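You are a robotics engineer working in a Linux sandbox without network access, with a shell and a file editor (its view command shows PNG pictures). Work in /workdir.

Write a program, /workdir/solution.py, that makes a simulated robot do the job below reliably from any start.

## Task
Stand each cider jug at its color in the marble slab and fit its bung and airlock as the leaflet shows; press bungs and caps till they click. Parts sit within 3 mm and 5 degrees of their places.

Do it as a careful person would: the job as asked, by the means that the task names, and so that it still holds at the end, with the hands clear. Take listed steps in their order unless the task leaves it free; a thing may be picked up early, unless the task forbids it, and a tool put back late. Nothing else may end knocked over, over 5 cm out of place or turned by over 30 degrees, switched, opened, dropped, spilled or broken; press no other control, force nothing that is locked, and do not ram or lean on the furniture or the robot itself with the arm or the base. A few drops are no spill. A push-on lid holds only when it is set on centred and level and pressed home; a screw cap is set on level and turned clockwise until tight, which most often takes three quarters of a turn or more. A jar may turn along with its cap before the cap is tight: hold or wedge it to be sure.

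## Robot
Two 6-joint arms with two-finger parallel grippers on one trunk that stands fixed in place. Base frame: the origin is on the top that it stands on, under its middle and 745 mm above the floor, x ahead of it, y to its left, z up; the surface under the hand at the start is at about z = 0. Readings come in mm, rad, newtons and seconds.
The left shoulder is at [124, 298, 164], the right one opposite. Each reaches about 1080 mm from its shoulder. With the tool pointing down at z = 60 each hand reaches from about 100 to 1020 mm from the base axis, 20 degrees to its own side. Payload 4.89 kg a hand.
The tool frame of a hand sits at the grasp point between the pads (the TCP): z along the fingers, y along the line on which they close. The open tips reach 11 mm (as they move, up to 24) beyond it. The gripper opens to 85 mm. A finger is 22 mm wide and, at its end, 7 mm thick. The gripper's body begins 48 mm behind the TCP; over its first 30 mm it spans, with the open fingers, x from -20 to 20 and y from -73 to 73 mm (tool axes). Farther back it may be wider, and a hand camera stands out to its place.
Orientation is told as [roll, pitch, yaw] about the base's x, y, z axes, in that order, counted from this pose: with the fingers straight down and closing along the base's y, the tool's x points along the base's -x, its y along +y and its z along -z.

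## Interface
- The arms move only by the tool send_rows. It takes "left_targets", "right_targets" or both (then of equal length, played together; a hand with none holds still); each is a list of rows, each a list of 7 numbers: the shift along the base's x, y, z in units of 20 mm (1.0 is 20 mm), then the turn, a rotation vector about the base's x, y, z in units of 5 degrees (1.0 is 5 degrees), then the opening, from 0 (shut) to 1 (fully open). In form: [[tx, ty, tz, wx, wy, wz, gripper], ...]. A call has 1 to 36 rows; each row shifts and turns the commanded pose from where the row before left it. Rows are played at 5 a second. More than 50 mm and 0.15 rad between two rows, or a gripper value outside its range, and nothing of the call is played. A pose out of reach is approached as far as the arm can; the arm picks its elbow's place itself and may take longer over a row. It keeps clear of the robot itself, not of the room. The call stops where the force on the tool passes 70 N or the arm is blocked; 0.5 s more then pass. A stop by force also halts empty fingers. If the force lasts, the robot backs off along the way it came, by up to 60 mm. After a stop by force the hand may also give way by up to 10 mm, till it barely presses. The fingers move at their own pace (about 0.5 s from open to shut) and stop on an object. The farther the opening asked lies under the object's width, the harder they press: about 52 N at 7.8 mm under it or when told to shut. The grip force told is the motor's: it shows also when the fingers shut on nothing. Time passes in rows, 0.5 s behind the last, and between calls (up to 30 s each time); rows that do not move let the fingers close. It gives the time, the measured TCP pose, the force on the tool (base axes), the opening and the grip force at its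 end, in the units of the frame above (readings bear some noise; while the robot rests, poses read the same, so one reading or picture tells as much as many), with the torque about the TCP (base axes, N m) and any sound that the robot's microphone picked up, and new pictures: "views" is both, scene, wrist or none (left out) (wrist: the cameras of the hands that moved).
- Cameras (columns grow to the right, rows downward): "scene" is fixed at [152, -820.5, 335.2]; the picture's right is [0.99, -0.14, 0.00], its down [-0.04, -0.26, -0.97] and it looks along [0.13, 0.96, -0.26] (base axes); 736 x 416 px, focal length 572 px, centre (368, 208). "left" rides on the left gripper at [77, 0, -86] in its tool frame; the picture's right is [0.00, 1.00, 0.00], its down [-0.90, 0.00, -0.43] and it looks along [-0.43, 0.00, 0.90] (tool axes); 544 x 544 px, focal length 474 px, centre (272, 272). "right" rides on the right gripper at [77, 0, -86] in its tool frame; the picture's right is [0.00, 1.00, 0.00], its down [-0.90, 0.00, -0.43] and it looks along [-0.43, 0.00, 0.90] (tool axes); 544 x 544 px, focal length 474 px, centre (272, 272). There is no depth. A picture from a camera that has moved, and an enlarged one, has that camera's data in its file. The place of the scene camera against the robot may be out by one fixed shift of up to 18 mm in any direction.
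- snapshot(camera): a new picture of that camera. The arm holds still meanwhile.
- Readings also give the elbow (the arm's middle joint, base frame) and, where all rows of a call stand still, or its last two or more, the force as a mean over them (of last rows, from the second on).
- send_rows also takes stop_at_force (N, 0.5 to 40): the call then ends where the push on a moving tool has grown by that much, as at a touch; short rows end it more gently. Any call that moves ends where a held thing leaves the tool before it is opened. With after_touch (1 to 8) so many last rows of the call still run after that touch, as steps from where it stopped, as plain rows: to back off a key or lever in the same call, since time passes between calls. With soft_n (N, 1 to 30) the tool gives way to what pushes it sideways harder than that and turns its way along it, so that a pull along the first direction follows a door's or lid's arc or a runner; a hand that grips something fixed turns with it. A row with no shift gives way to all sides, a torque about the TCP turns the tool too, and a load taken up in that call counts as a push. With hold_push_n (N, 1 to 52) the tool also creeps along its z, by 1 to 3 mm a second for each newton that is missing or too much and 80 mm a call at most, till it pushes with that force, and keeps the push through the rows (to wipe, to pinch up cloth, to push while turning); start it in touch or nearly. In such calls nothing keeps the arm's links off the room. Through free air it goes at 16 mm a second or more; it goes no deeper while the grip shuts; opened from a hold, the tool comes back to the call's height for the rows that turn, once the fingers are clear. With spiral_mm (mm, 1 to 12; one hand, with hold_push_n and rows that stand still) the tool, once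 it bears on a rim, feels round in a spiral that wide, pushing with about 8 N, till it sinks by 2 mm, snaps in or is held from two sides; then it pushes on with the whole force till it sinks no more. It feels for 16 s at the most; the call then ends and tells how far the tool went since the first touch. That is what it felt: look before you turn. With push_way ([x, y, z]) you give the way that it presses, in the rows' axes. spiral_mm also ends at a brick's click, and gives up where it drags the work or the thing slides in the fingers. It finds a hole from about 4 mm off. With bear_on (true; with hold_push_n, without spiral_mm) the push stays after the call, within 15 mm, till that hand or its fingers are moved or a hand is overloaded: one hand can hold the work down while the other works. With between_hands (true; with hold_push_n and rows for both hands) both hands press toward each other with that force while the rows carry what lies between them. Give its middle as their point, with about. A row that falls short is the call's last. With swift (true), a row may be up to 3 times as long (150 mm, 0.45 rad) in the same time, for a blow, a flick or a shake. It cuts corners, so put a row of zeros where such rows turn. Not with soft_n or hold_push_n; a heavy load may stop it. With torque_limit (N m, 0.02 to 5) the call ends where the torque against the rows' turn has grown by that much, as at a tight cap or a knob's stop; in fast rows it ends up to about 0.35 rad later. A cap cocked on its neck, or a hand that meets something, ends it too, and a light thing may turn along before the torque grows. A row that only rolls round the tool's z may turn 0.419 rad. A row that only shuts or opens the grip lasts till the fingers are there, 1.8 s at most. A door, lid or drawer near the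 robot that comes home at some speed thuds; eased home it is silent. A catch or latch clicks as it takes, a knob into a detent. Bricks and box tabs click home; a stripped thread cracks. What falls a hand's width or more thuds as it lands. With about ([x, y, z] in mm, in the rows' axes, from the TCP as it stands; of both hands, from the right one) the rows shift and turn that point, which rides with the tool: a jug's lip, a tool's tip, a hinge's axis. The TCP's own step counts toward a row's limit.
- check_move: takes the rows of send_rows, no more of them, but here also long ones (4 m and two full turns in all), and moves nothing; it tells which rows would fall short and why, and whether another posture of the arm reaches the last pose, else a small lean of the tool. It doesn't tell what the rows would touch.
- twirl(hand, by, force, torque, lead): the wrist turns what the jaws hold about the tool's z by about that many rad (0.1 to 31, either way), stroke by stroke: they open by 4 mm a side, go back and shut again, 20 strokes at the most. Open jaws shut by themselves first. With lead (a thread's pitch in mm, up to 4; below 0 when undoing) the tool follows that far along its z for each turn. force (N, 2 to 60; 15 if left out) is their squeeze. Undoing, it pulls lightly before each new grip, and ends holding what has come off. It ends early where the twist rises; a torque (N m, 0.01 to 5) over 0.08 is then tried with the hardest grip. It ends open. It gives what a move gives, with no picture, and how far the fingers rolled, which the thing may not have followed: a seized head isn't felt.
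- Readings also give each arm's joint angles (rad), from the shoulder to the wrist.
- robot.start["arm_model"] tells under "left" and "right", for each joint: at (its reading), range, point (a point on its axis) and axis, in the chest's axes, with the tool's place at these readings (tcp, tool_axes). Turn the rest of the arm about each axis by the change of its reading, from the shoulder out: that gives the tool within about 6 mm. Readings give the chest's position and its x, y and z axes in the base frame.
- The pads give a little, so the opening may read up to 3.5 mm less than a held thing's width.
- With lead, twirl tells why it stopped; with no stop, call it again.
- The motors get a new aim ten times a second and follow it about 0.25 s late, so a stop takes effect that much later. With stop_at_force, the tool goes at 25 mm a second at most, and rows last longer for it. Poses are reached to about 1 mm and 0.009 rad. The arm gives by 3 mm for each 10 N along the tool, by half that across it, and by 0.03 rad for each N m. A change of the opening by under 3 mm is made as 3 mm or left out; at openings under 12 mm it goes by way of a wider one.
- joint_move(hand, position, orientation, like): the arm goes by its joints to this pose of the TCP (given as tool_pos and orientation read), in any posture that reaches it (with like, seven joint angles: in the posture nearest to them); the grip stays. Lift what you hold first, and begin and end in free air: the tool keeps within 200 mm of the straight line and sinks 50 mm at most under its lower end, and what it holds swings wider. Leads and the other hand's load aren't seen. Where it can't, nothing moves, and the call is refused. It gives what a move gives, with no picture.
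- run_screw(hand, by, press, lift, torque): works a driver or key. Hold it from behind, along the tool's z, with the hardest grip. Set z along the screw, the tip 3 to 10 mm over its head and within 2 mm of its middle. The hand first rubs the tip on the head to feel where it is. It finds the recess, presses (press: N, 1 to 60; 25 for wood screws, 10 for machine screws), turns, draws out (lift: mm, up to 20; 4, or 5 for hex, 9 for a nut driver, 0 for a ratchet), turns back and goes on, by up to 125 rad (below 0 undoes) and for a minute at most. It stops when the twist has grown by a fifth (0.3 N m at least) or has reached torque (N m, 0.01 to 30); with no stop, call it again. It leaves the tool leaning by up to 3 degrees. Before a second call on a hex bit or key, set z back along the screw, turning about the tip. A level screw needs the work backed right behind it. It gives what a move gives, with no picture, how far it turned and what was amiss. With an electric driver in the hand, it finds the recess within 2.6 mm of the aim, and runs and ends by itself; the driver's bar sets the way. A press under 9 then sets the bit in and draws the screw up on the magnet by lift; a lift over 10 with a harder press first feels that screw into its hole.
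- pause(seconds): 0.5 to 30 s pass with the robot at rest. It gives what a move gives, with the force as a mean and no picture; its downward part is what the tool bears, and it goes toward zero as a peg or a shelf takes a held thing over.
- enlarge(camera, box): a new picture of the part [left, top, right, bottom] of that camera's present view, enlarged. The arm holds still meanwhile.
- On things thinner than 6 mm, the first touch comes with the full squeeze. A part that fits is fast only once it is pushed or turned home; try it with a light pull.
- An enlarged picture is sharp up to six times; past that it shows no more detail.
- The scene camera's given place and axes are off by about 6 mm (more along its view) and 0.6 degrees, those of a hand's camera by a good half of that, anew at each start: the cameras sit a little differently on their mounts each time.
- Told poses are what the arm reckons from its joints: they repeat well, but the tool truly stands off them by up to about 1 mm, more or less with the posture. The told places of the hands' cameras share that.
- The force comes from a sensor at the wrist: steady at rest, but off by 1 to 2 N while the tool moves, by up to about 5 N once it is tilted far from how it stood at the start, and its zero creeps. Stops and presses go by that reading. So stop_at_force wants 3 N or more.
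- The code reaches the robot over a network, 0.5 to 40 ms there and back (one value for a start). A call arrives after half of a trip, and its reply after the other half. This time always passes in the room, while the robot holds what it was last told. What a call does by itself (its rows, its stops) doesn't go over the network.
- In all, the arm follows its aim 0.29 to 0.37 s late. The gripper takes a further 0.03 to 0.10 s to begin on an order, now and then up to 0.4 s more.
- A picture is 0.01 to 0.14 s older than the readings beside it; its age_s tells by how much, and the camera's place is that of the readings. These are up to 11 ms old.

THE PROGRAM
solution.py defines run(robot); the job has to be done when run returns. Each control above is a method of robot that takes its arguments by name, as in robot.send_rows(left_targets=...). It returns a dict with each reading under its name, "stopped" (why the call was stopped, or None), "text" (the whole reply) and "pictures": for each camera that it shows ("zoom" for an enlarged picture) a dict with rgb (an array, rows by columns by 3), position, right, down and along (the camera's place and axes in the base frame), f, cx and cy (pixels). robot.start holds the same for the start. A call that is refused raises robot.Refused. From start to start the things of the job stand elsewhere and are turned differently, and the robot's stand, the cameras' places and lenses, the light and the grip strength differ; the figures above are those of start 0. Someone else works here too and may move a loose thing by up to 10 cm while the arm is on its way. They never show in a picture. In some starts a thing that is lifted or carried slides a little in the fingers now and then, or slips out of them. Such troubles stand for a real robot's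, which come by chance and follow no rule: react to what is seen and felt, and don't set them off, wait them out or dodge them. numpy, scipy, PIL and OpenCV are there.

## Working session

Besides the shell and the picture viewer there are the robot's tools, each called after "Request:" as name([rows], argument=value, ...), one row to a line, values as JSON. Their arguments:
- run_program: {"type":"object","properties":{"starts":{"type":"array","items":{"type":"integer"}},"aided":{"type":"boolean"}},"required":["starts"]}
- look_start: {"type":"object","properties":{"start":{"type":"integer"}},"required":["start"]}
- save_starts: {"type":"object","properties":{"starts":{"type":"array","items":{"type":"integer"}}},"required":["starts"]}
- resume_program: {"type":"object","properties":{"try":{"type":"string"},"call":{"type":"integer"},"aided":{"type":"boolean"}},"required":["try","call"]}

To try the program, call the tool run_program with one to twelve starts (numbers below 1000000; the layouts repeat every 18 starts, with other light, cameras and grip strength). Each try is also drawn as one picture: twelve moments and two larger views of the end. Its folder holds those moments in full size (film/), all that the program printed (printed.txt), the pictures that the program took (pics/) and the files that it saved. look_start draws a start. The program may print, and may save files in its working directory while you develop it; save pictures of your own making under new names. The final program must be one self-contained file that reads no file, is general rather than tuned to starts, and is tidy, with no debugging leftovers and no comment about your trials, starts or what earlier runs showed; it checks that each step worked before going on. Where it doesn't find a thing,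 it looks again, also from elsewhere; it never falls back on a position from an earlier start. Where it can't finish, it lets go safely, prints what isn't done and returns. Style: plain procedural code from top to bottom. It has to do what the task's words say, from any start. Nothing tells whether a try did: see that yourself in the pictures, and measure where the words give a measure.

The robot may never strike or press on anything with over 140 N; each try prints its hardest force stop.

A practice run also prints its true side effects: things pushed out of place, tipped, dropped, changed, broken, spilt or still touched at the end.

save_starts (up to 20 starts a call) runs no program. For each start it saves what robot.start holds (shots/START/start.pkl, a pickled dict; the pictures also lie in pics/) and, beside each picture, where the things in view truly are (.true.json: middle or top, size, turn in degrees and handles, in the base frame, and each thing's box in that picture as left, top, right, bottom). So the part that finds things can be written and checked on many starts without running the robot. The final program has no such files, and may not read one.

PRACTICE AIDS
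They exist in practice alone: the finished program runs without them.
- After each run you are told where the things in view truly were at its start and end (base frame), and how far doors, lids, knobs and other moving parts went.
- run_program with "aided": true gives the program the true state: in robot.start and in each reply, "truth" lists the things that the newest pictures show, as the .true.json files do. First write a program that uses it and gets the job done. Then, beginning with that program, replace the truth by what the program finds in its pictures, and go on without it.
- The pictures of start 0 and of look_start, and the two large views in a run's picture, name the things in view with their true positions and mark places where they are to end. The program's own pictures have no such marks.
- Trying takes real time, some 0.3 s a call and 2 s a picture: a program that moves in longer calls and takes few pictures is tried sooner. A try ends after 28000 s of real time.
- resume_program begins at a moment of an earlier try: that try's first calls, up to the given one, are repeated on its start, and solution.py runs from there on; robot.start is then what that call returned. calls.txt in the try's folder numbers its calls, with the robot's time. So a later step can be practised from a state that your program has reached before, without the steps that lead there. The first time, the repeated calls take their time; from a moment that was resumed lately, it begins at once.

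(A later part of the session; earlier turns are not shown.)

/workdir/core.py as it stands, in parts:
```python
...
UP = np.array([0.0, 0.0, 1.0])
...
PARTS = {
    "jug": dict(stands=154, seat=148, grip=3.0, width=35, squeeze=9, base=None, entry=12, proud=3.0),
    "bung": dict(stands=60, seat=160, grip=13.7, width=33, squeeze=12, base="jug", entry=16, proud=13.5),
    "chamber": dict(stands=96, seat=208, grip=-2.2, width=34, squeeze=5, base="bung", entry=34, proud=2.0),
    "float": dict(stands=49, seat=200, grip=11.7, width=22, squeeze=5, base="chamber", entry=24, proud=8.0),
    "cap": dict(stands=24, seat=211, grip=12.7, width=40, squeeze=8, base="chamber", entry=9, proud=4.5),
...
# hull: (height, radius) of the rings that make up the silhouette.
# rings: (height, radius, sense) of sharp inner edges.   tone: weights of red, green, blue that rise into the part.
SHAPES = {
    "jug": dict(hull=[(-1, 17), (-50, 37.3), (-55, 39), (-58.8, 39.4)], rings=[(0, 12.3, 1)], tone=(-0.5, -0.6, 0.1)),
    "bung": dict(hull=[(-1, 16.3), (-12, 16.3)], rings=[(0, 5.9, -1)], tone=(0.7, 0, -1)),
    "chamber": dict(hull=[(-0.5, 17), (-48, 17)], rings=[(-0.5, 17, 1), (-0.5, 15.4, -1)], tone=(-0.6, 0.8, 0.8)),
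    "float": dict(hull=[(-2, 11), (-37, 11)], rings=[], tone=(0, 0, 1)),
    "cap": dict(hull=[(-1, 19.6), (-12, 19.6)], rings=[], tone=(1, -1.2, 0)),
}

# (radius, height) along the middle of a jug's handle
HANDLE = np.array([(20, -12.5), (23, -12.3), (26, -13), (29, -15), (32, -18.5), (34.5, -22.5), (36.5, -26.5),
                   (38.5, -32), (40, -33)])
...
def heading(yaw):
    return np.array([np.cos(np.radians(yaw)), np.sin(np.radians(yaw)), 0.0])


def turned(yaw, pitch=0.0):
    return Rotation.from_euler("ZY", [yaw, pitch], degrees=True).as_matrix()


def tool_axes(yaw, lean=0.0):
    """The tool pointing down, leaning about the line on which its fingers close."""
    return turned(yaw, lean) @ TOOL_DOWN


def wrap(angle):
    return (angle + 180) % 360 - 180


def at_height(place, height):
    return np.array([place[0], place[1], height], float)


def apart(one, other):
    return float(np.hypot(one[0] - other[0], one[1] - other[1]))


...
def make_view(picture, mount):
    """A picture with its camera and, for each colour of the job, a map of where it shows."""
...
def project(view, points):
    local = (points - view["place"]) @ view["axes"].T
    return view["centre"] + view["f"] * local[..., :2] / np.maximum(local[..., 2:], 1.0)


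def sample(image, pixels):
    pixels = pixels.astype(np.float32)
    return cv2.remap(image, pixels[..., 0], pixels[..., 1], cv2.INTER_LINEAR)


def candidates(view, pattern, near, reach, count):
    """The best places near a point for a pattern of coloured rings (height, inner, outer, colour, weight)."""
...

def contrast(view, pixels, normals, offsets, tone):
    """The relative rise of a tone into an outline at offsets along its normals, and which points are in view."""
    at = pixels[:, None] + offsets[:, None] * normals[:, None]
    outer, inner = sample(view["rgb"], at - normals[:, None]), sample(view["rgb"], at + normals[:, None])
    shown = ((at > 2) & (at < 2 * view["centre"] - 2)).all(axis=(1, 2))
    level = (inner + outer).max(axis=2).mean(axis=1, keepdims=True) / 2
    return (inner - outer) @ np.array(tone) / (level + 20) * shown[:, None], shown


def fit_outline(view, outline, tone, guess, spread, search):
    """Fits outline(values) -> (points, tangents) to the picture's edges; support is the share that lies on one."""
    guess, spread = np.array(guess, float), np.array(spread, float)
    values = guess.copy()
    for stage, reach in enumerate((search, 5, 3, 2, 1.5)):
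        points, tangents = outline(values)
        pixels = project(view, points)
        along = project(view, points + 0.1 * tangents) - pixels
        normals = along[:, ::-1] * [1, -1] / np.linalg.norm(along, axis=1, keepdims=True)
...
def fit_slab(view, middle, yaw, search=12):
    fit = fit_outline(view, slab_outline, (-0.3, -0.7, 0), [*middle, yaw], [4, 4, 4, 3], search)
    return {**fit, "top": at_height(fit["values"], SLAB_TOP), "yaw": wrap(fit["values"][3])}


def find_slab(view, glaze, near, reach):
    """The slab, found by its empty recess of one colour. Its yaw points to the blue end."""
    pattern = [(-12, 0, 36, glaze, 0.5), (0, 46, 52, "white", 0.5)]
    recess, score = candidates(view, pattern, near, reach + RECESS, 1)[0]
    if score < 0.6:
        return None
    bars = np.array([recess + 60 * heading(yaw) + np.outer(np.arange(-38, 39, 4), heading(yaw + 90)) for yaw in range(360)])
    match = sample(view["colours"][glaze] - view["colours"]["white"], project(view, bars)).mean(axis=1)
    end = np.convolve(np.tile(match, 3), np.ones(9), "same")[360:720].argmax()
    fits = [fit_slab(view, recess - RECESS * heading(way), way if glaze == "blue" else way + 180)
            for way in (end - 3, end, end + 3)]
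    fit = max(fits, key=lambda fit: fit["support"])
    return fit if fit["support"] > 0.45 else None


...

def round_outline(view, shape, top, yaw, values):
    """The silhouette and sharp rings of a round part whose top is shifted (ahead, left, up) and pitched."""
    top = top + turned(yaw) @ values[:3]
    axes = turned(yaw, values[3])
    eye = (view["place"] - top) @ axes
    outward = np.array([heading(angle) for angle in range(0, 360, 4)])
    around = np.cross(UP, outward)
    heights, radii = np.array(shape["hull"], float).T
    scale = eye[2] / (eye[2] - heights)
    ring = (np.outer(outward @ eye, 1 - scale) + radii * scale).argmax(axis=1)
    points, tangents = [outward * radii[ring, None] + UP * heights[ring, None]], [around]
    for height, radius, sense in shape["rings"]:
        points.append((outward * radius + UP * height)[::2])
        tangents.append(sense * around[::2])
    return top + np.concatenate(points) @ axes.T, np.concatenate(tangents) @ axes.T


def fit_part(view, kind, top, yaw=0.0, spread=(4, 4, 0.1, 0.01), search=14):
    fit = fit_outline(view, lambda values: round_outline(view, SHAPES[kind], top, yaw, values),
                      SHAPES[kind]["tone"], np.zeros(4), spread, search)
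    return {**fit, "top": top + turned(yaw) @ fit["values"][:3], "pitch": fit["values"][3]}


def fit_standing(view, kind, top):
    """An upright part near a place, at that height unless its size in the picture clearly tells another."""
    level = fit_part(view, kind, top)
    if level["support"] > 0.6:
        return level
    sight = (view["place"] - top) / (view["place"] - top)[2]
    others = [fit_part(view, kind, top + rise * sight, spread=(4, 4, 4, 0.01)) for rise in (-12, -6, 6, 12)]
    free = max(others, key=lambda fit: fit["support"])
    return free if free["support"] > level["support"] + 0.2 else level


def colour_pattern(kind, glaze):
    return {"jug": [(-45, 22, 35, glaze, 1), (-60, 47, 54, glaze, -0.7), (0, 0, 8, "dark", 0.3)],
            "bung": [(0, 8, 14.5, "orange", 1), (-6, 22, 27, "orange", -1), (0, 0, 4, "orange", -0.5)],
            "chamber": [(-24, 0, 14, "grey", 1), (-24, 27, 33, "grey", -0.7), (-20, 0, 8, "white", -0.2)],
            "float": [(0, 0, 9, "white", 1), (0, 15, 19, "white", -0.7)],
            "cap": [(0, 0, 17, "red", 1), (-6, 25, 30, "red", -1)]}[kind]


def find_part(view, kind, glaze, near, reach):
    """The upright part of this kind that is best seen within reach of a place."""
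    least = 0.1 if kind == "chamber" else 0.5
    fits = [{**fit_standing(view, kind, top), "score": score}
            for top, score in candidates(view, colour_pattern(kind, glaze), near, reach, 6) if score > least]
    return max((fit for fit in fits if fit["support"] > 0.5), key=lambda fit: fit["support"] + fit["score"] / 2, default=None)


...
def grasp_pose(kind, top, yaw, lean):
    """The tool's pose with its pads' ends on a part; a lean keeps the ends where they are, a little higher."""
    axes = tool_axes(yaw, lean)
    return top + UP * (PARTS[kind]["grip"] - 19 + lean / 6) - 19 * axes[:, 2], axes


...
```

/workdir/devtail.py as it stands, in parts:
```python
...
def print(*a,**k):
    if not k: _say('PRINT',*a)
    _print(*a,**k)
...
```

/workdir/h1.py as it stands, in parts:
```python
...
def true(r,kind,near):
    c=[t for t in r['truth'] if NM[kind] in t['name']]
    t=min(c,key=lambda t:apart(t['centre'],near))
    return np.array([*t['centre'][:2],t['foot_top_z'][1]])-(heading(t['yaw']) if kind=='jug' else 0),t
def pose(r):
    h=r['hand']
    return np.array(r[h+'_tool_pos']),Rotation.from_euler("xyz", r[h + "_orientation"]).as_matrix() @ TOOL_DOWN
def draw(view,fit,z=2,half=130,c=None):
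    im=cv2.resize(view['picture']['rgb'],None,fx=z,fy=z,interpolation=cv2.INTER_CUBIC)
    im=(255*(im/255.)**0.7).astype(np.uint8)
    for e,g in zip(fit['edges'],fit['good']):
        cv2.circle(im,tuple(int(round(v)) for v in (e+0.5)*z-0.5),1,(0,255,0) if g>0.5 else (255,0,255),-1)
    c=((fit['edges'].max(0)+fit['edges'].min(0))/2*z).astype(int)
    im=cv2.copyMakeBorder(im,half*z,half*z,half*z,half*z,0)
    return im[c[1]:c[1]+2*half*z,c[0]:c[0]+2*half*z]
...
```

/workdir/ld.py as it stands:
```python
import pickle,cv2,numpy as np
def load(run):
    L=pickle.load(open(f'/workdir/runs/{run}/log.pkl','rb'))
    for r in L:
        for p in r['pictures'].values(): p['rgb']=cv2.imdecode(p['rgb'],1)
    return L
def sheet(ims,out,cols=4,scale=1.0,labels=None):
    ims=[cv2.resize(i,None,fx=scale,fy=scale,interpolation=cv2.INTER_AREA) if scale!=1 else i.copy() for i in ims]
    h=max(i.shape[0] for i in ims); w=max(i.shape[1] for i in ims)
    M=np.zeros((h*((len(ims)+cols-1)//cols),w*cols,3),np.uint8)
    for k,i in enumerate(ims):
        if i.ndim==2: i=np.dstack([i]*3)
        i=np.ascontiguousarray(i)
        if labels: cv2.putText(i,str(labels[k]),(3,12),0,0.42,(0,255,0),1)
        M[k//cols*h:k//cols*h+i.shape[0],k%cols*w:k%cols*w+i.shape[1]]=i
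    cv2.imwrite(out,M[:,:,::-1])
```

View /tmp/s.png

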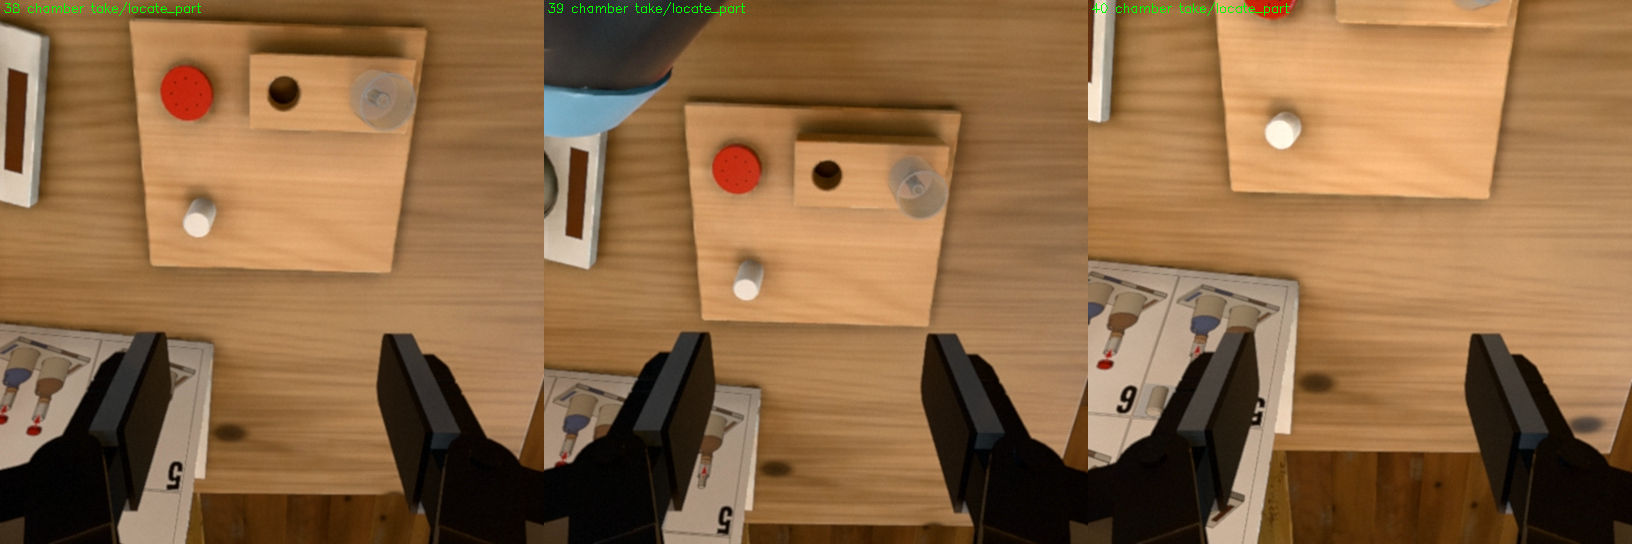

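```bash
cd /workdir; free -g | head -2; python3 - <<'E'
s=open('core.py').read()
s=s.replace('''(at < 2 * view["centre"] - 2)).all''','''(at < np.array(view["rgb"].shape[1::-1]) - 3)).all''')
s=s.replace('''    return (inner - outer) @ np.array(tone) / (level + 20) * shown[:, None], shown''','''    return ((inner - outer) @ np.array(tones).T).max(axis=2) / (level + 20) * shown[:, None], shown''')
s=s.replace('def contrast(view, pixels, normals, offsets, tone):','def contrast(view, pixels, normals, offsets, tones):').replace('"""The relative rise of a tone into','"""The relative rise of any of the tones into')
s=s.replace('def fit_outline(view, outline, tone,','def fit_outline(view, outline, tones,').replace('contrast(view, pixels, normals, offsets, tone)','contrast(view, pixels, normals, offsets, tones)')
s=s.replace('slab_outline, (-0.3, -0.7, 0),','slab_outline, [(-0.3, -0.7, 0)],').replace('SHAPES[kind]["tone"]','SHAPES[kind]["tones"]')
import re
s=re.sub(r'tone=(\([^)]*\))',r'tones=[\1]',s).replace('tone: weights of red, green, blue that rise into the part.','tones: weights of red, green, blue that rise into the part.')
open('core.py','w').write(s)
E
cat > mkset.py <<'E'
# crops of every logged picture around each part -> set.pkl
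import glob,os,sys
from h1 import *
KINDS=list(PARTS)
def crop(view,pt,half):
    c=project(view,pt).astype(int); x0,y0=np.maximum(c-half,0); x1,y1=np.minimum(c+half,544)
    return dict(place=view['place'],axes=view['axes'],f=view['f'],centre=view['centre']-[x0,y0],rgb=view['rgb'][y0:y1,x0:x1].astype(np.float16),raw=view['picture']['rgb'][y0:y1,x0:x1].copy())
S=pickle.load(open('set.pkl','rb')) if os.path.exists('set.pkl') else []
have={s['run'] for s in S}
for d in sorted(sum([glob.glob('runs/'+a+'_*') for a in sys.argv[1:]],[])):
    run=os.path.basename(d)
    if run in have: continue
    seen=set()
    for i,r in enumerate(load(run)):
        tag=r['tag']; kind=tag.split(' ')[0]
        if 'calibrate' in tag or not r.get('truth'): continue
        view=make_view(r['pictures'][r['hand']],r['mount']); p,ax=pose(r)
        def add(mode,k,tr,t,**o):
            key=(mode,k,tuple(np.round(p/20)),tuple(np.round(tr/10)))
            if key in seen or t['tilt']>3: return
            seen.add(key)
            dist=np.linalg.norm(view['place']-tr); half=int(view['f']*{'jug':55,'chamber':45,'float':40}.get(k,32)/dist)+20
            px=project(view,tr)
            if (px<25).any() or (px>520).any(): return
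            S.append(dict(run=run,i=i,mode=mode,kind=k,tr=tr,tyaw=t['yaw'],name=t['name'],hand=r['hand'],view=crop(view,tr-10*UP,half),**o))
        try:
            if 'measure_hold' in tag:
                yaw=np.degrees(np.arctan2(-ax[0,1],ax[1,1])); lean=-np.degrees(np.arcsin(ax[2,0]))
                lean=lean if np.allclose(tool_axes(yaw,lean),ax,atol=0.02) else -lean
                exp=p-grasp_pose(kind,np.zeros(3),yaw,lean)[0]
                add('hold',kind,*true(r,kind,exp),exp=exp,yaw=yaw,lean=lean)
            elif 'locate_part' in tag or 'survey' in tag:
                for k in KINDS:
                    try: tr,t=true(r,k,p)
                    except ValueError: continue
                    if apart(tr,p)<(130 if k==kind or 'survey' in tag else 0) and abs(tr[2]-PARTS[k]['stands'])<2: add('far',k,tr,t)
            elif tag.endswith('take'): add('close',kind,*true(r,kind,p))
            elif 'locate_seat' in tag and kind!='jug' or 'check_fitted' in tag:
                k=kind if 'check' in tag else PARTS[kind]['base']
                tr,t=true(r,k,p-42*ax[:,0]*-1)
                if abs(tr[2]-PARTS[k]['seat'])<2 and apart(tr,p)<70: add('fitted',k,tr,t)
        except ValueError: pass
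pickle.dump(S,open('set.pkl','wb'))
import collections; print(sorted(collections.Counter((s['kind'],s['mode']) for s in S).items()))
E
python3 mkset.py 017
cat > bench.py <<'E'
from h1 import *
S=pickle.load(open('set.pkl','rb'))
for s in S: s['view']['rgb']=s['view']['rgb'].astype(np.float32); s['view']['picture']={'rgb':s['view']['raw']}
def one(s,rng):
    k=s['kind']; v=s['view']
    if s['mode']=='hold':
        f=max([fit_part(v,k,s['exp']+dz*UP,s['yaw'],(2,1,2,0.01),8) for dz in (0,-3,3,-6,6)],key=lambda f:f['support'])
        return f,(f['top']-s['tr'])@turned(s['yaw'])
    f=fit_part(v,k,s['tr']+[*rng.uniform(-2,2,2),0],search=8 if s['mode']=='fitted' else 14)
    return f,f['top']-s['tr']
def bench(kind,modes=('far','close','fitted','hold'),show=None,quiet=False):
    rng=np.random.default_rng(0); out={}
    for m in modes:
        R=[(s,*one(s,rng)) for s in S if s['kind']==kind and s['mode']==m]
        if not R: continue
        sup=np.array([f['support'] for s,f,e in R]); E=np.array([e for s,f,e in R]); out[m]=(sup,E)
        if not quiet: print(f'{kind:8}{m:7} n={len(R):3} sup min {sup.min():.2f} p10 {np.percentile(sup,10):.2f} mean {sup.mean():.2f} err mean {E.mean(0).round(1)} sd {E.std(0).round(1)} max {np.abs(E).max(0).round(1)}')
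        if show==m:
            R.sort(key=lambda r:r[1]['support'])
            z=lambda s:max(1,int(380/max(s['view']['rgb'].shape[:2])*1.3))
            sheet([draw(s['view'],f,z(s),190//z(s)) for s,f,e in R[:8]],'/tmp/s.png',4,1.0,[f"{s['run']} {s['i']} {f['support']:.2f} {e.round(1)}" for s,f,e in R[:8]])
    return out
if __name__=='__main__':
    for k in PARTS: bench(k)
E
python3 bench.py
```

```text
               total        used        free      shared  buff/cache   available
Mem:               3           0           3           0           0           3
[(('bung', 'close'), 15), (('bung', 'far'), 31), (('bung', 'fitted'), 9), (('bung', 'hold'), 12), (('cap', 'close'), 9), (('cap', 'far'), 25), (('cap', 'hold'), 9), (('chamber', 'close'), 9), (('chamber', 'far'), 21), (('chamber', 'fitted'), 9), (('chamber', 'hold'), 9), (('float', 'close'), 9), (('float', 'far'), 40), (('float', 'fitted'), 9), (('float', 'hold'), 9), (('jug', 'close'), 12), (('jug', 'far'), 35), (('jug', 'fitted'), 31), (('jug', 'hold'), 13)]
jug     far     n= 35 sup min 0.76 p10 0.78 mean 0.88 err mean [ 0.1 -0.   0. ] sd [0.6 0.9 0. ] max [1.3 1.9 0. ]
jug     close   n= 12 sup min 0.71 p10 0.72 mean 0.78 err mean [ 0.2 -0.3  0. ] sd [0.5 0.7 0. ] max [1.1 1.6 0.1]
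jug     fitted  n= 31 sup min 0.44 p10 0.63 mean 0.73 err mean [-0.3 -0.3  0. ] sd [0.7 0.8 0. ] max [1.7 2.1 0. ]
jug     hold    n= 13 sup min 0.62 p10 0.69 mean 0.76 err mean [-0.7  0.1  0.2] sd [0.6 0.5 0.3] max [1.7 1.2 0.7]
bung    far     n= 31 sup min 0.61 p10 0.67 mean 0.75 err mean [-0.2 -0.  -0. ] sd [0.5 0.9 0. ] max [1.5 2.3 0. ]
bung    close   n= 15 sup min 0.62 p10 0.63 mean 0.70 err mean [-0.6 -0.2  0. ] sd [0.7 0.9 0. ] max [2.2 1.7 0. ]
bung    fitted  n=  9 sup min 0.61 p10 0.67 mean 0.73 err mean [-0.2 -0.2  0. ] sd [0.5 0.7 0. ] max [1.5 1.4 0. ]
bung    hold    n= 12 sup min 0.38 p10 0.43 mean 0.49 err mean [ 1.3 -0.1 -2.3] sd [1.2 0.8 1.3] max [3.5 2.3 3.9]
chamber far     n= 21 sup min 0.38 p10 0.46 mean 0.72 err mean [0.2 0.4 0. ] sd [0.6 0.8 0. ] max [1.2 2.5 0. ]
chamber close   n=  9 sup min 0.86 p10 0.93 mean 0.96 err mean [-0.3 -0.2 -0. ] sd [0.3 0.5 0. ] max [0.7 1.  0.1]
chamber fitted  n=  9 sup min 0.63 p10 0.70 mean 0.73 err mean [ 0.1 -0.3  0. ] sd [0.6 0.8 0. ] max [1.1 1.5 0. ]
chamber hold    n=  9 sup min 0.61 p10 0.65 mean 0.73 err mean [ 0.1 -0.2 -0.1] sd [0.6 0.4 0.4] max [1.2 0.7 0.8]
float   far     n= 40 sup min 0.73 p10 0.81 mean 0.91 err mean [ 0.1 -0.  -0. ] sd [0.3 0.9 0. ] max [0.7 2.1 0. ]
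float   close   n=  9 sup min 0.85 p10 0.87 mean 0.94 err mean [-0.3 -0.1 -0. ] sd [0.2 0.7 0. ] max [0.8 1.5 0. ]
float   fitted  n=  9 sup min 0.54 p10 0.58 mean 0.70 err mean [-0.  -0.3  0. ] sd [0.7 0.6 0. ] max [1.5 1.7 0. ]
float   hold    n=  9 sup min 0.49 p10 0.51 mean 0.56 err mean [-0.2 -0.1 -0.1] sd [0.6 0.8 1.1] max [1.3 1.5 2.9]
cap     far     n= 25 sup min 0.66 p10 0.69 mean 0.83 err mean [ 0.2  0.  -0. ] sd [0.4 0.9 0. ] max [1.  2.2 0. ]
cap     close   n=  9 sup min 0.91 p10 0.93 mean 0.95 err mean [-0.3  0.2 -0. ] sd [0.3 0.7 0. ] max [0.7 1.3 0. ]
cap     hold    n=  9 sup min 0.72 p10 0.74 mean 0.78 err mean [-0.2 -0.1 -0.5] sd [0.5 0.5 0.3] max [1.2 1.1 1. ]
```

```bash
cd /workdir; cat > opt1.py <<'E'
from bench import *
import core
def score(kind,modes):
    o=bench(kind,modes,quiet=True); sc=0
    for m,(sup,E) in o.items():
        sc+=(sup.mean()+np.percentile(sup,10))/2*(2 if m=='hold' else 1)
        if m=='hold': sc-=0.15*np.sqrt((E[:,2]**2).mean())
    return sc
def search(kind,make,x,steps,modes,rounds=2):
    x=np.array(x,float); steps=np.array(steps,float)
    def f(x): SHAPES[kind].update(make(x)); return score(kind,modes)
    best=f(x)
    for _ in range(rounds):
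        for j in range(len(x)):
            for sg in (1,-1):
                moved=False
                while True:
                    y=x.copy(); y[j]+=sg*steps[j]; v=f(y)
                    if v>best+0.002: best,x,moved=v,y,True
                    else: break
                if moved: break
        steps/=2; print(x.round(2),round(best,3),flush=True)
    f(x); bench(kind); return x
if __name__=='__main__':
    search('bung',lambda x:dict(hull=[(0,x[0]),(-x[1],x[2]),(-x[3],x[4])],rings=[(0,x[5],-1)],tones=[(0.7,0,-1),(0.5,0.3,-0.5)]),[15,1.5,16.3,12,16,5.7],[0.4,0.6,0.3,0.6,0.3,0.15],('close','hold'),3)
    bench('bung',('hold',),show='hold')
E
time python3 opt1.py
```

```text
[15.   2.1 16.6 13.2 16.   5.7] 1.499
[15.    2.1  16.6  13.2  15.85  5.7 ] 1.513
[15.    2.1  16.68 13.2  15.85  5.7 ] 1.533
bung    far     n= 31 sup min 0.71 p10 0.74 mean 0.80 err mean [-0.1 -0.  -0. ] sd [0.5 0.9 0. ] max [1.4 2.3 0. ]
bung    close   n= 15 sup min 0.57 p10 0.61 mean 0.64 err mean [-0.4 -0.4 -0. ] sd [0.7 0.9 0. ] max [2.1 1.8 0. ]
bung    fitted  n=  9 sup min 0.84 p10 0.84 mean 0.85 err mean [-0.2 -0.2 -0. ] sd [0.5 0.7 0. ] max [1.4 1.3 0. ]
bung    hold    n= 12 sup min 0.50 p10 0.50 mean 0.53 err mean [-0.1 -0.1 -0.3] sd [0.6 0.9 0.7] max [1.1 2.4 1.7]
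bung    hold    n= 12 sup min 0.50 p10 0.50 mean 0.53 err mean [-0.1 -0.1 -0.3] sd [0.6 0.9 0.7] max [1.1 2.4 1.7]
real	0m49.636s
user	1m4.228s
sys	0m0.950s
```

View /tmp/s.png

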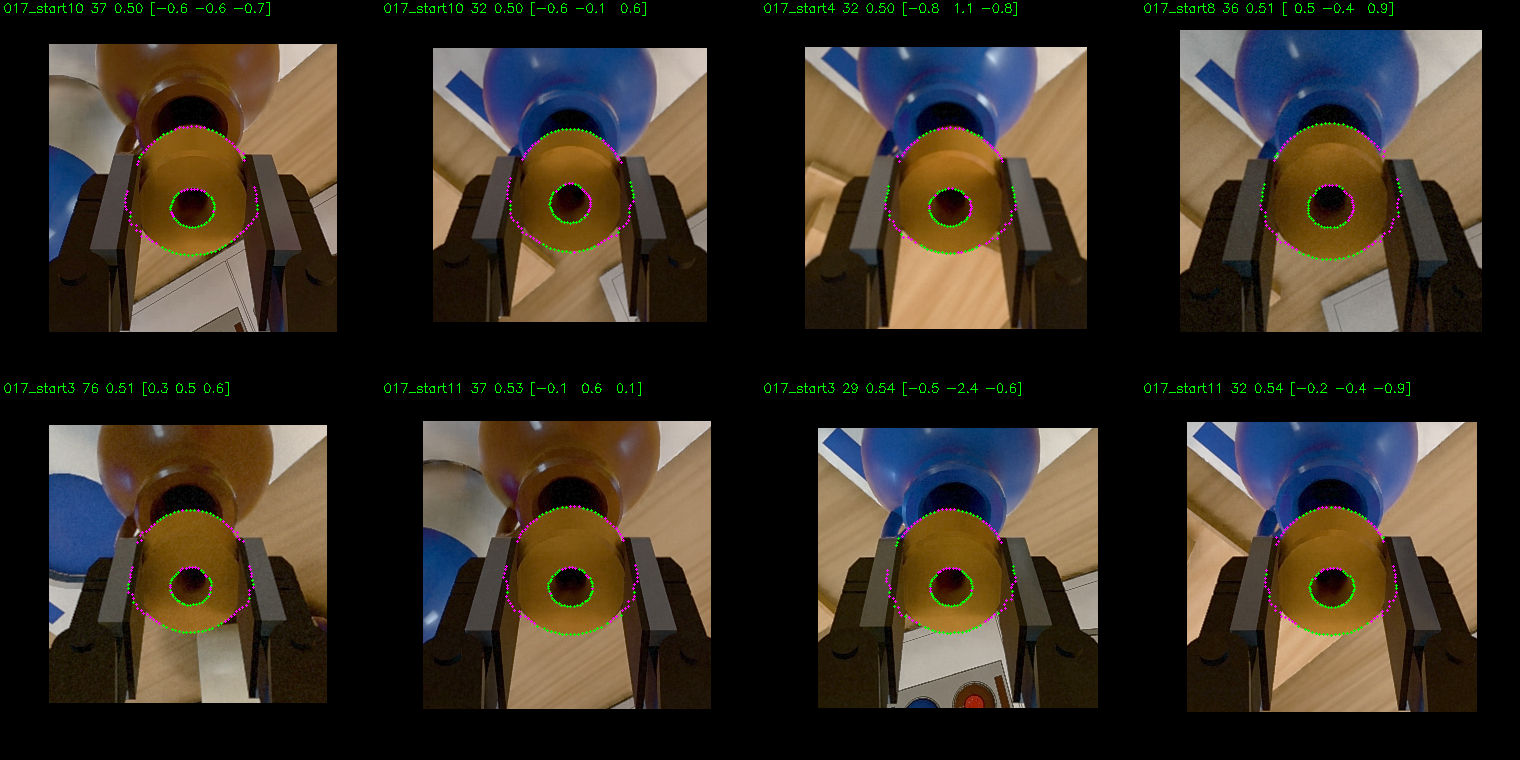

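```bash
cd /workdir; cat > opt2.py <<'E'
from opt1 import *
_ro=core.round_outline
SQ=[1,1]
def ro(view,shape,top,yaw,values):
    p,t=_ro(view,shape,top,yaw,values)
    c=top+turned(yaw)@values[:3]; R=turned(yaw)
    return c+((p-c)@R*[SQ[0],SQ[1],1])@R.T,t
core.round_outline=ro
def mk(x):
    SQ[:]=x[6:8]
    return dict(hull=[(0,x[0]),(-x[1],x[2]),(-x[3],x[4])],rings=[(0,x[5],-1)],tones=[(0.7,0,-1)])
search('bung',mk,[15,1.5,16.3,12,16.3,5.8,1.0,0.92],[0.4,0.6,0.3,0.6,0.3,0.15,0.02,0.02],('hold',),3)
SQ[:]=1,1
def mk(x):
    return dict(hull=[(0,x[0]),(-x[1],x[2]),(-x[3],x[4])],rings=[(0,x[5],-1)],tones=[(0.7,0,-1)])
search('bung',mk,[15,1.5,16.3,12,16.3,5.8],[0.4,0.6,0.3,0.6,0.3,0.15],('close','fitted'),3)
bench('bung',('close',),show='close')
E
time python3 opt2.py
```

```text
[15.4   2.7  16.3  12.   16.3   5.95  1.    0.9 ] 1.421
[15.4   2.7  16.3  12.3  16.15  5.95  1.01  0.9 ] 1.447
[15.3   2.7  16.23 12.3  16.15  5.95  1.01  0.9 ] 1.489
bung    far     n= 31 sup min 0.39 p10 0.46 mean 0.51 err mean [0.2 0.2 0. ] sd [0.5 1.3 0. ] max [1.2 2.8 0. ]
bung    close   n= 15 sup min 0.28 p10 0.30 mean 0.33 err mean [-0.4 -0.2  0. ] sd [0.8 1.2 0. ] max [2.1 2.4 0. ]
bung    fitted  n=  9 sup min 0.36 p10 0.39 mean 0.43 err mean [-0.1 -0.6  0. ] sd [0.6 1.1 0. ] max [1.3 2.  0. ]
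bung    hold    n= 12 sup min 0.66 p10 0.76 mean 0.79 err mean [-0.5 -0.2 -0.1] sd [0.5 0.9 0.4] max [1.2 2.4 0.9]
[15.4  0.9 16.3 12.  16.3  5.8] 1.388
[15.4  1.2 16.3 11.7 16.3  5.8] 1.405
[15.4  1.2 16.3 11.7 16.3  5.8] 1.405
bung    far     n= 31 sup min 0.61 p10 0.68 mean 0.76 err mean [-0.1 -0.  -0. ] sd [0.5 0.9 0. ] max [1.4 2.3 0. ]
bung    close   n= 15 sup min 0.64 p10 0.66 mean 0.71 err mean [-0.5 -0.3  0. ] sd [0.7 0.9 0. ] max [2.2 1.7 0. ]
bung    fitted  n=  9 sup min 0.60 p10 0.68 mean 0.74 err mean [-0.2 -0.2  0. ] sd [0.6 0.7 0. ] max [1.5 1.4 0. ]
bung    hold    n= 12 sup min 0.39 p10 0.45 mean 0.50 err mean [ 0.6 -0.2 -1.5] sd [1.1 0.9 1.4] max [2.5 2.3 3.4]
bung    close   n= 15 sup min 0.64 p10 0.67 mean 0.70 err mean [-0.5 -0.3  0. ] sd [0.7 0.9 0. ] max [2.2 1.7 0. ]
real	1m8.270s
user	1m21.538s
sys	0m2.656s
```

View /tmp/s.png

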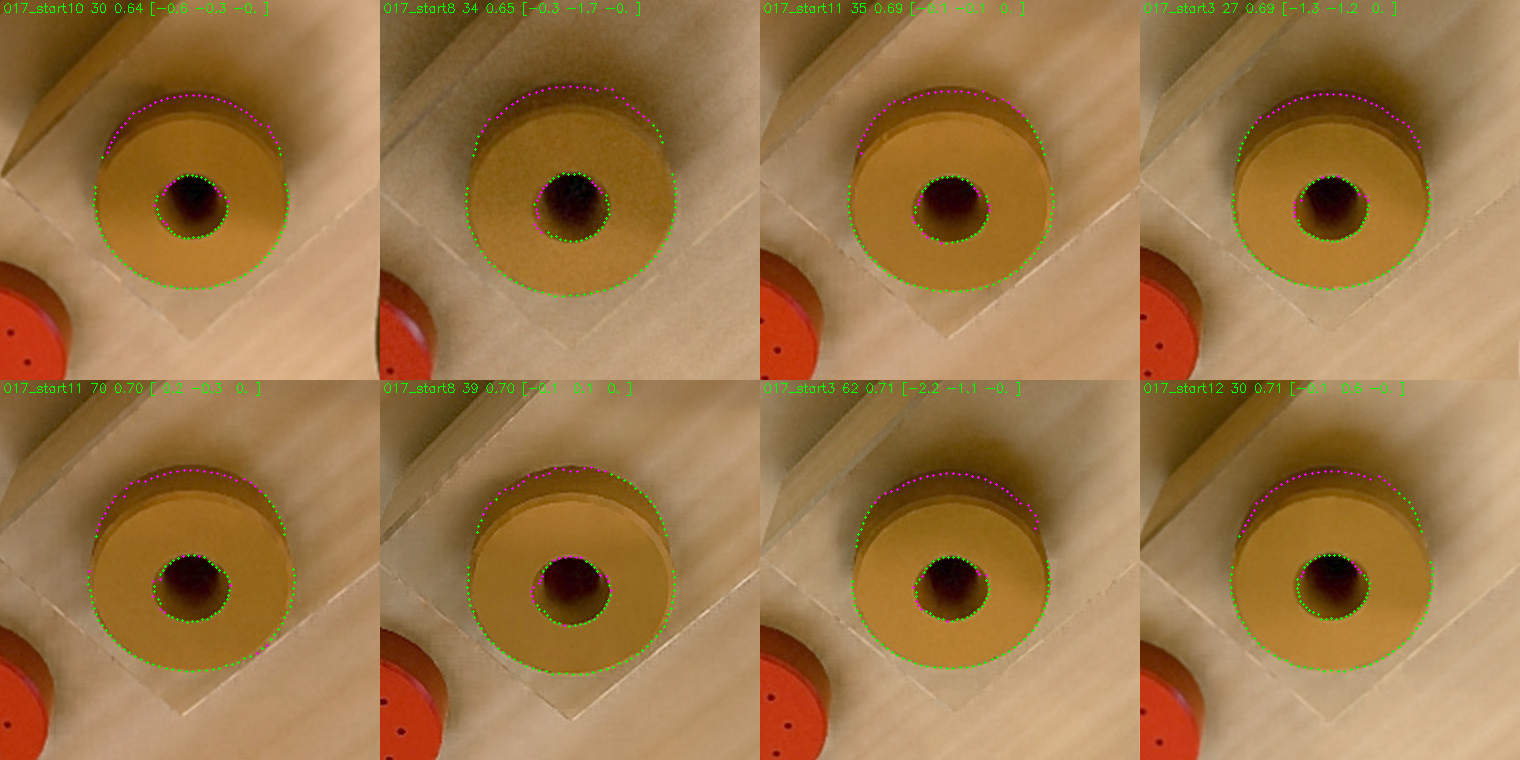

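```bash
cd /workdir; python3 - <<'E'
s=open('core.py').read()
old=s[s.index('def round_outline'):s.index('def fit_standing')]
new='''def round_outline(view, shape, top):
    """The silhouette and sharp rings of an upright round part, as points about its top and their tangents."""
    eye = view["place"] - top
    outward = np.array([heading(angle) for angle in range(0, 360, 4)])
    around = np.cross(UP, outward)
    heights, radii = np.array(shape["hull"], float).T
    scale = eye[2] / (eye[2] - heights)
    ring = (np.outer(outward @ eye, 1 - scale) + radii * scale).argmax(axis=1)
    points, tangents = [outward * radii[ring, None] + UP * heights[ring, None]], [around]
    for height, radius, sense in shape["rings"]:
        points.append((outward * radius + UP * height)[::2])
        tangents.append(sense * around[::2])
    return np.concatenate(points), np.concatenate(tangents)


def fit_part(view, kind, top, spread=(4, 4, 0.1), search=14, squash=np.eye(3)):
    points, tangents = round_outline(view, SHAPES[kind], top)
    fit = fit_outline(view, lambda place: (place + points @ squash, tangents), SHAPES[kind]["tones"], top, spread, search)
    return {**fit, "top": fit["values"]}


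'''
s=s.replace(old,new).replace('spread=(4, 4, 4, 0.01)','(4, 4, 4)')
s=s.replace('''hull=[(-1, 16.3), (-12, 16.3)], rings=[(0, 5.9, -1)], tones=[(0.7, 0, -1)]''','''hull=[(0, 15.3), (-2, 16.3), (-12.2, 16.2)], rings=[(0, 5.9, -1)], tones=[(0.7, 0, -1)]''')
open('core.py','w').write(s)
s=open('bench.py').read()
s=s.replace("f=max([fit_part(v,k,s['exp']+dz*UP,s['yaw'],(2,1,2,0.01),8) for","a=heading(s['yaw']+90); sq=np.eye(3)-SQ.get(k,0)*np.outer(a,a)\n        f=max([fit_part(v,k,s['exp']+dz*UP,(2,2,2),8,sq) for").replace("def one(","SQ={'bung':0.1}\ndef one(")
open('bench.py','w').write(s)
E
cat > opt3.py <<'E'
from opt1 import *
import bench as B
which=sys.argv[1]
if which=='a':
    bench('bung')
    search('chamber',lambda x:dict(tones=[(-1,x[0],x[1]),(x[2],x[3],x[4])]),[0,1,0.0,0.5,0.5],[0.3]*5,('far','fitted','hold'),2)
else:
    def mk(x):
        B.SQ['float']=x[4]; return dict(hull=[(0,x[0]),(-x[1],x[2]),(-x[3],x[2])],tones=[(0,0,1),(-0.7,0,1)])
    search('float',mk,[9.5,2,11,37,0],[0.5,0.6,0.2,1,0.02],('close','fitted','hold'),2)
    def mk(x):
        B.SQ['cap']=x[4]; return dict(hull=[(0,x[0]),(-x[1],x[2]),(-x[3],x[2])])
    search('cap',mk,[18.6,1,19.6,12,0],[0.4,0.5,0.2,0.6,0.02],('far','close','hold'),2)
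E
export OMP_NUM_THREADS=1 OPENBLAS_NUM_THREADS=1; python3 opt3.py a > /tmp/a.txt & python3 opt3.py b; wait; cat /tmp/a.txt
```

```text
[9.5e+00 2.6e+00 1.1e+01 3.7e+01 2.0e-02] 2.695
[9.5e+00 2.6e+00 1.1e+01 3.7e+01 2.0e-02] 2.695
float   far     n= 40 sup min 0.84 p10 0.91 mean 0.96 err mean [ 0.1 -0.1 -0. ] sd [0.3 0.9 0. ] max [0.7 2.1 0. ]
float   close   n=  9 sup min 0.98 p10 0.98 mean 0.99 err mean [-0.2 -0.2  0. ] sd [0.2 0.7 0. ] max [0.7 1.6 0. ]
float   fitted  n=  9 sup min 0.55 p10 0.57 mean 0.70 err mean [ 0.1 -0.3  0. ] sd [0.7 0.6 0. ] max [1.4 1.7 0. ]
float   hold    n=  9 sup min 0.54 p10 0.55 mean 0.60 err mean [-0.3 -0.1 -0.1] sd [0.6 0.7 0.6] max [1.4 1.6 1.4]
[18.6  2.  19.6 12.   0. ] 3.212
[1.90e+01 2.50e+00 1.95e+01 1.20e+01 1.00e-02] 3.414
cap     far     n= 25 sup min 0.71 p10 0.84 mean 0.93 err mean [ 0.4 -0.3 -0. ] sd [0.4 0.8 0. ] max [1.2 1.9 0. ]
cap     close   n=  9 sup min 0.82 p10 0.86 mean 0.89 err mean [-0.4  0.2  0. ] sd [0.3 0.6 0. ] max [0.7 1.2 0.1]
cap     hold    n=  9 sup min 0.82 p10 0.82 mean 0.88 err mean [-0.6 -0.1 -0.2] sd [0.5 0.5 0.2] max [1.6 1.1 0.6]
bung    far     n= 31 sup min 0.60 p10 0.67 mean 0.76 err mean [-0. -0.  0.] sd [0.5 0.9 0. ] max [1.3 2.4 0. ]
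bung    close   n= 15 sup min 0.59 p10 0.60 mean 0.65 err mean [-0.4 -0.4  0. ] sd [0.7 0.9 0. ] max [2.1 2.  0. ]
bung    fitted  n=  9 sup min 0.58 p10 0.63 mean 0.72 err mean [-0.3 -0.2  0. ] sd [0.6 0.7 0. ] max [1.5 1.4 0. ]
bung    hold    n= 12 sup min 0.65 p10 0.73 mean 0.77 err mean [-1.1 -0.2  0.8] sd [0.6 0.9 0.5] max [2.  2.5 1.5]
[-0.3  1.3  0.3  1.1  0.8] 3.212
[-0.6   1.45  0.15  1.1   0.8 ] 3.282
chamber far     n= 21 sup min 0.71 p10 0.82 mean 0.88 err mean [0.2 0.4 0. ] sd [0.6 0.8 0. ] max [1.2 2.4 0. ]
chamber close   n=  9 sup min 0.98 p10 0.98 mean 0.99 err mean [-0.3 -0.2 -0. ] sd [0.3 0.5 0. ] max [0.6 1.  0.1]
chamber fitted  n=  9 sup min 0.86 p10 0.93 mean 0.95 err mean [ 0.1 -0.3  0. ] sd [0.7 0.8 0. ] max [1.1 1.4 0. ]
chamber hold    n=  9 sup min 0.71 p10 0.76 mean 0.80 err mean [ 0.1 -0.2 -0.2] sd [0.5 0.4 0.4] max [1.1 0.7 0.9]
```

```bash
cd /workdir; python3 - <<'E'
s=open('core.py').read()
def rep(a,b):
    global s
    assert s.count(a)==1,(a,s.count(a)); s=s.replace(a,b)
def between(a,b,new):
    global s
    i=s.index(a); j=s.index(b,i); s=s[:i]+new+s[j:]
between('SHAPES = {','# (radius, height) along','''SHAPES = {
    "jug": dict(hull=[(-1, 17), (-50, 37.3), (-55, 39), (-58.8, 39.4)], rings=[(0, 12.3, 1)], tones=[(-0.5, -0.6, 0.1)]),
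    "bung": dict(hull=[(0, 15.4), (-2.5, 16.4), (-12.3, 16.3)], rings=[(0, 5.95, -1)], tones=[(0.7, 0, -1)]),
    "chamber": dict(hull=[(-0.5, 17), (-48, 17)], rings=[(-0.5, 17, 1), (-0.5, 15.4, -1)],
                    tones=[(-1, -0.5, 1.4), (0.1, 0.8, 0.6)]),
    "float": dict(hull=[(0, 9.5), (-2.5, 11), (-37, 11)], rings=[], tones=[(0, 0, 1), (-0.7, 0, 1)]),
    "cap": dict(hull=[(0, 18.9), (-2.2, 19.6), (-12, 19.6)], rings=[], tones=[(1, -1.2, 0)]),
}

''')
between('    bars = np.array([recess + 60','    fits = [fit_slab(view, recess','''    def shows(colour, distance):
        strips = [recess + distance * heading(yaw) + np.outer(range(-38, 39, 4), heading(yaw + 90)) for yaw in range(360)]
        return sample(view["colours"][colour], project(view, np.array(strips))).mean(axis=1)

    bar = 2 * shows(glaze, 60) - shows(glaze, 49) - shows(glaze, 71) - shows("white", 60) + shows("white", 71)
    end = np.convolve(np.tile(bar, 3), np.ones(5), "same")[360:720].argmax()
''')
rep('''        return None
    def shows''','''        return None

    def shows''')
open('core.py','w').write(s)
E
cat > full.py <<'E'
# whole-picture finders on all logged pictures
import glob,os,collections
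from h1 import *
R=collections.defaultdict(list); rng=np.random.default_rng(1)
for d in sorted(sum([glob.glob('runs/'+a) for a in sys.argv[2:]],[])):
    run=os.path.basename(d); L=load(run); mount={r['hand']:r['mount'] for r in L}; seen=set()
    for i,r in enumerate(L):
        tag=r['tag']; kind=tag.split(' ')[0]; p,ax=pose(r); glaze='blue' if r['hand']=='left' else 'brown'
        key=(tag,tuple(np.round(p/20)),round(ax[0,1],1))
        if key in seen: continue
        seen.add(key)
        if 'slab' in sys.argv[1] and ('calibrate' in tag or kind=='jug' and 'locate_seat' in tag):
            view=make_view(r['pictures'][r['hand']],mount[r['hand']])
            try: tr,t=true(r,'slab',p)
            except ValueError: continue
            if apart(tr,p)>90: continue
            f=find_slab(view,'blue' if 'cal' in tag else glaze,tr+[*rng.uniform(-50,50,2),0],140)
            R['slab cal' if 'cal' in tag else 'slab seat'].append((run,i,f and f['support'],f and apart(f['top'],tr)+abs(wrap(f['yaw']-t['yaw'])),0))
        if 'part' in sys.argv[1] and ('locate_part' in tag or 'survey' in tag):
            view=make_view(r['pictures'][r['hand']],mount[r['hand']])
            for k in PARTS:
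                near=at_height(p,PARTS[k]['stands'])
                try: tr,t=true(r,k,p)
                except ValueError: tr=None
                there=tr is not None and apart(tr,p)<140 and abs(tr[2]-near[2])<2
                fits=[{**fit_standing(view,k,top),'score':sc} for top,sc in candidates(view,colour_pattern(k,glaze),near,140,6) if sc>(0.1 if k=='chamber' else 0.5)]
                false=max([f['support'] for f in fits if not there or apart(f['top'],tr)>6],default=0)
                px=project(view,tr) if there else None
                if there and (k==kind or 'survey' in tag and k=='jug') and px.min()>40 and px.max()<500:
                    f=find_part(view,k,glaze,near,140)
                    R[k].append((run,i,f and f['support'],f and np.linalg.norm(f['top']-tr),false))
                else: R['none '+k].append((run,i,1,0,false))
for k,v in sorted(R.items()):
    ok=[x for x in v if x[2] and x[3]<5]
    print(f'{k:13} n={len(v)} ok={len(ok)} sup min {min(x[2] for x in ok):.2f} false max',[(x[0][4:],x[1],round(x[4],2)) for x in sorted(v,key=lambda x:-x[4])[:3]],'bad',[(x[0][4:],x[1],x[2] and round(x[2],2),x[3] and round(x[3])) for x in v if x not in ok][:6])
E
export OMP_NUM_THREADS=1 OPENBLAS_NUM_THREADS=1; python3 full.py slab '017_*' > /tmp/a.txt & time python3 full.py part '017_*'; wait; cat /tmp/a.txt; python3 bench.py | grep -E "^(bung|cap|chamber)"
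```

```text
bung          n=25 ok=25 sup min 0.58 false max [('start10', 28, 0), ('start10', 29, 0), ('start10', 33, 0)] bad []
cap           n=18 ok=18 sup min 0.69 false max [('start10', 60, 0), ('start10', 61, 0), ('start10', 65, 0)] bad []
chamber       n=14 ok=14 sup min 0.67 false max [('start4', 82, np.float64(0.29)), ('start12', 43, np.float64(0.28)), ('start4', 42, np.float64(0.26))] bad []
float         n=18 ok=18 sup min 0.82 false max [('start8', 53, np.float64(0.33)), ('start12', 49, np.float64(0.32)), ('start12', 54, np.float64(0.31))] bad []
jug           n=35 ok=35 sup min 0.73 false max [('start10', 7, 0), ('start10', 8, 0), ('start10', 16, 0)] bad []
none bung     n=90 ok=90 sup min 1.00 false max [('start10', 7, 0), ('start10', 8, 0), ('start10', 16, 0)] bad []
none cap      n=97 ok=97 sup min 1.00 false max [('start4', 17, np.float64(1.0)), ('start11', 17, np.float64(0.89)), ('start8', 15, np.float64(0.87))] bad []
none chamber  n=101 ok=101 sup min 1.00 false max [('start8', 6, np.float64(0.51)), ('start3', 7, np.float64(0.4)), ('start3', 15, np.float64(0.39))] bad []
none float    n=97 ok=97 sup min 1.00 false max [('start4', 48, np.float64(0.99)), ('start10', 16, np.float64(0.49)), ('start8', 15, np.float64(0.46))] bad []
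none jug      n=80 ok=80 sup min 1.00 false max [('start10', 28, 0), ('start10', 29, 0), ('start10', 33, 0)] bad []
slab cal      n=51 ok=51 sup min 0.82 false max [('start10', 0, 0), ('start10', 1, 0), ('start10', 2, 0)] bad []
slab seat     n=9 ok=9 sup min 0.78 false max [('start10', 20, 0), ('start11', 20, 0), ('start11', 25, 0)] bad []
bung    far     n= 31 sup min 0.58 p10 0.67 mean 0.75 err mean [-0.  0. -0.] sd [0.5 0.9 0. ] max [1.3 2.4 0. ]
bung    close   n= 15 sup min 0.58 p10 0.62 mean 0.67 err mean [-0.5 -0.4  0. ] sd [0.7 0.9 0. ] max [2.1 1.9 0. ]
bung    fitted  n=  9 sup min 0.61 p10 0.65 mean 0.72 err mean [-0.2 -0.3  0. ] sd [0.6 0.7 0. ] max [1.5 1.4 0. ]
bung    hold    n= 12 sup min 0.68 p10 0.76 mean 0.79 err mean [-0.6 -0.2  0.1] sd [0.6 0.9 0.5] max [1.5 2.4 1. ]
chamber far     n= 21 sup min 0.67 p10 0.78 mean 0.86 err mean [0.2 0.4 0. ] sd [0.6 0.8 0. ] max [1.2 2.4 0. ]
chamber close   n=  9 sup min 0.96 p10 0.98 mean 0.99 err mean [-0.3 -0.2 -0. ] sd [0.3 0.5 0. ] max [0.6 1.  0.1]
chamber fitted  n=  9 sup min 0.85 p10 0.90 mean 0.93 err mean [ 0.1 -0.3  0. ] sd [0.7 0.8 0. ] max [1.1 1.4 0. ]
chamber hold    n=  9 sup min 0.70 p10 0.76 mean 0.80 err mean [ 0.1 -0.2 -0.2] sd [0.5 0.4 0.4] max [1.  0.7 0.8]
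cap     far     n= 25 sup min 0.69 p10 0.77 mean 0.89 err mean [ 0.3 -0.2 -0. ] sd [0.4 0.8 0. ] max [1.2 2.  0. ]
cap     close   n=  9 sup min 0.87 p10 0.89 mean 0.92 err mean [-0.3  0.2  0. ] sd [0.3 0.6 0. ] max [0.7 1.2 0.1]
cap     hold    n=  9 sup min 0.76 p10 0.78 mean 0.84 err mean [-0.3 -0.1 -0.4] sd [0.5 0.5 0.2] max [1.3 1.1 0.6]
real	0m46.499s
user	0m54.214s
sys	0m0.224s
```

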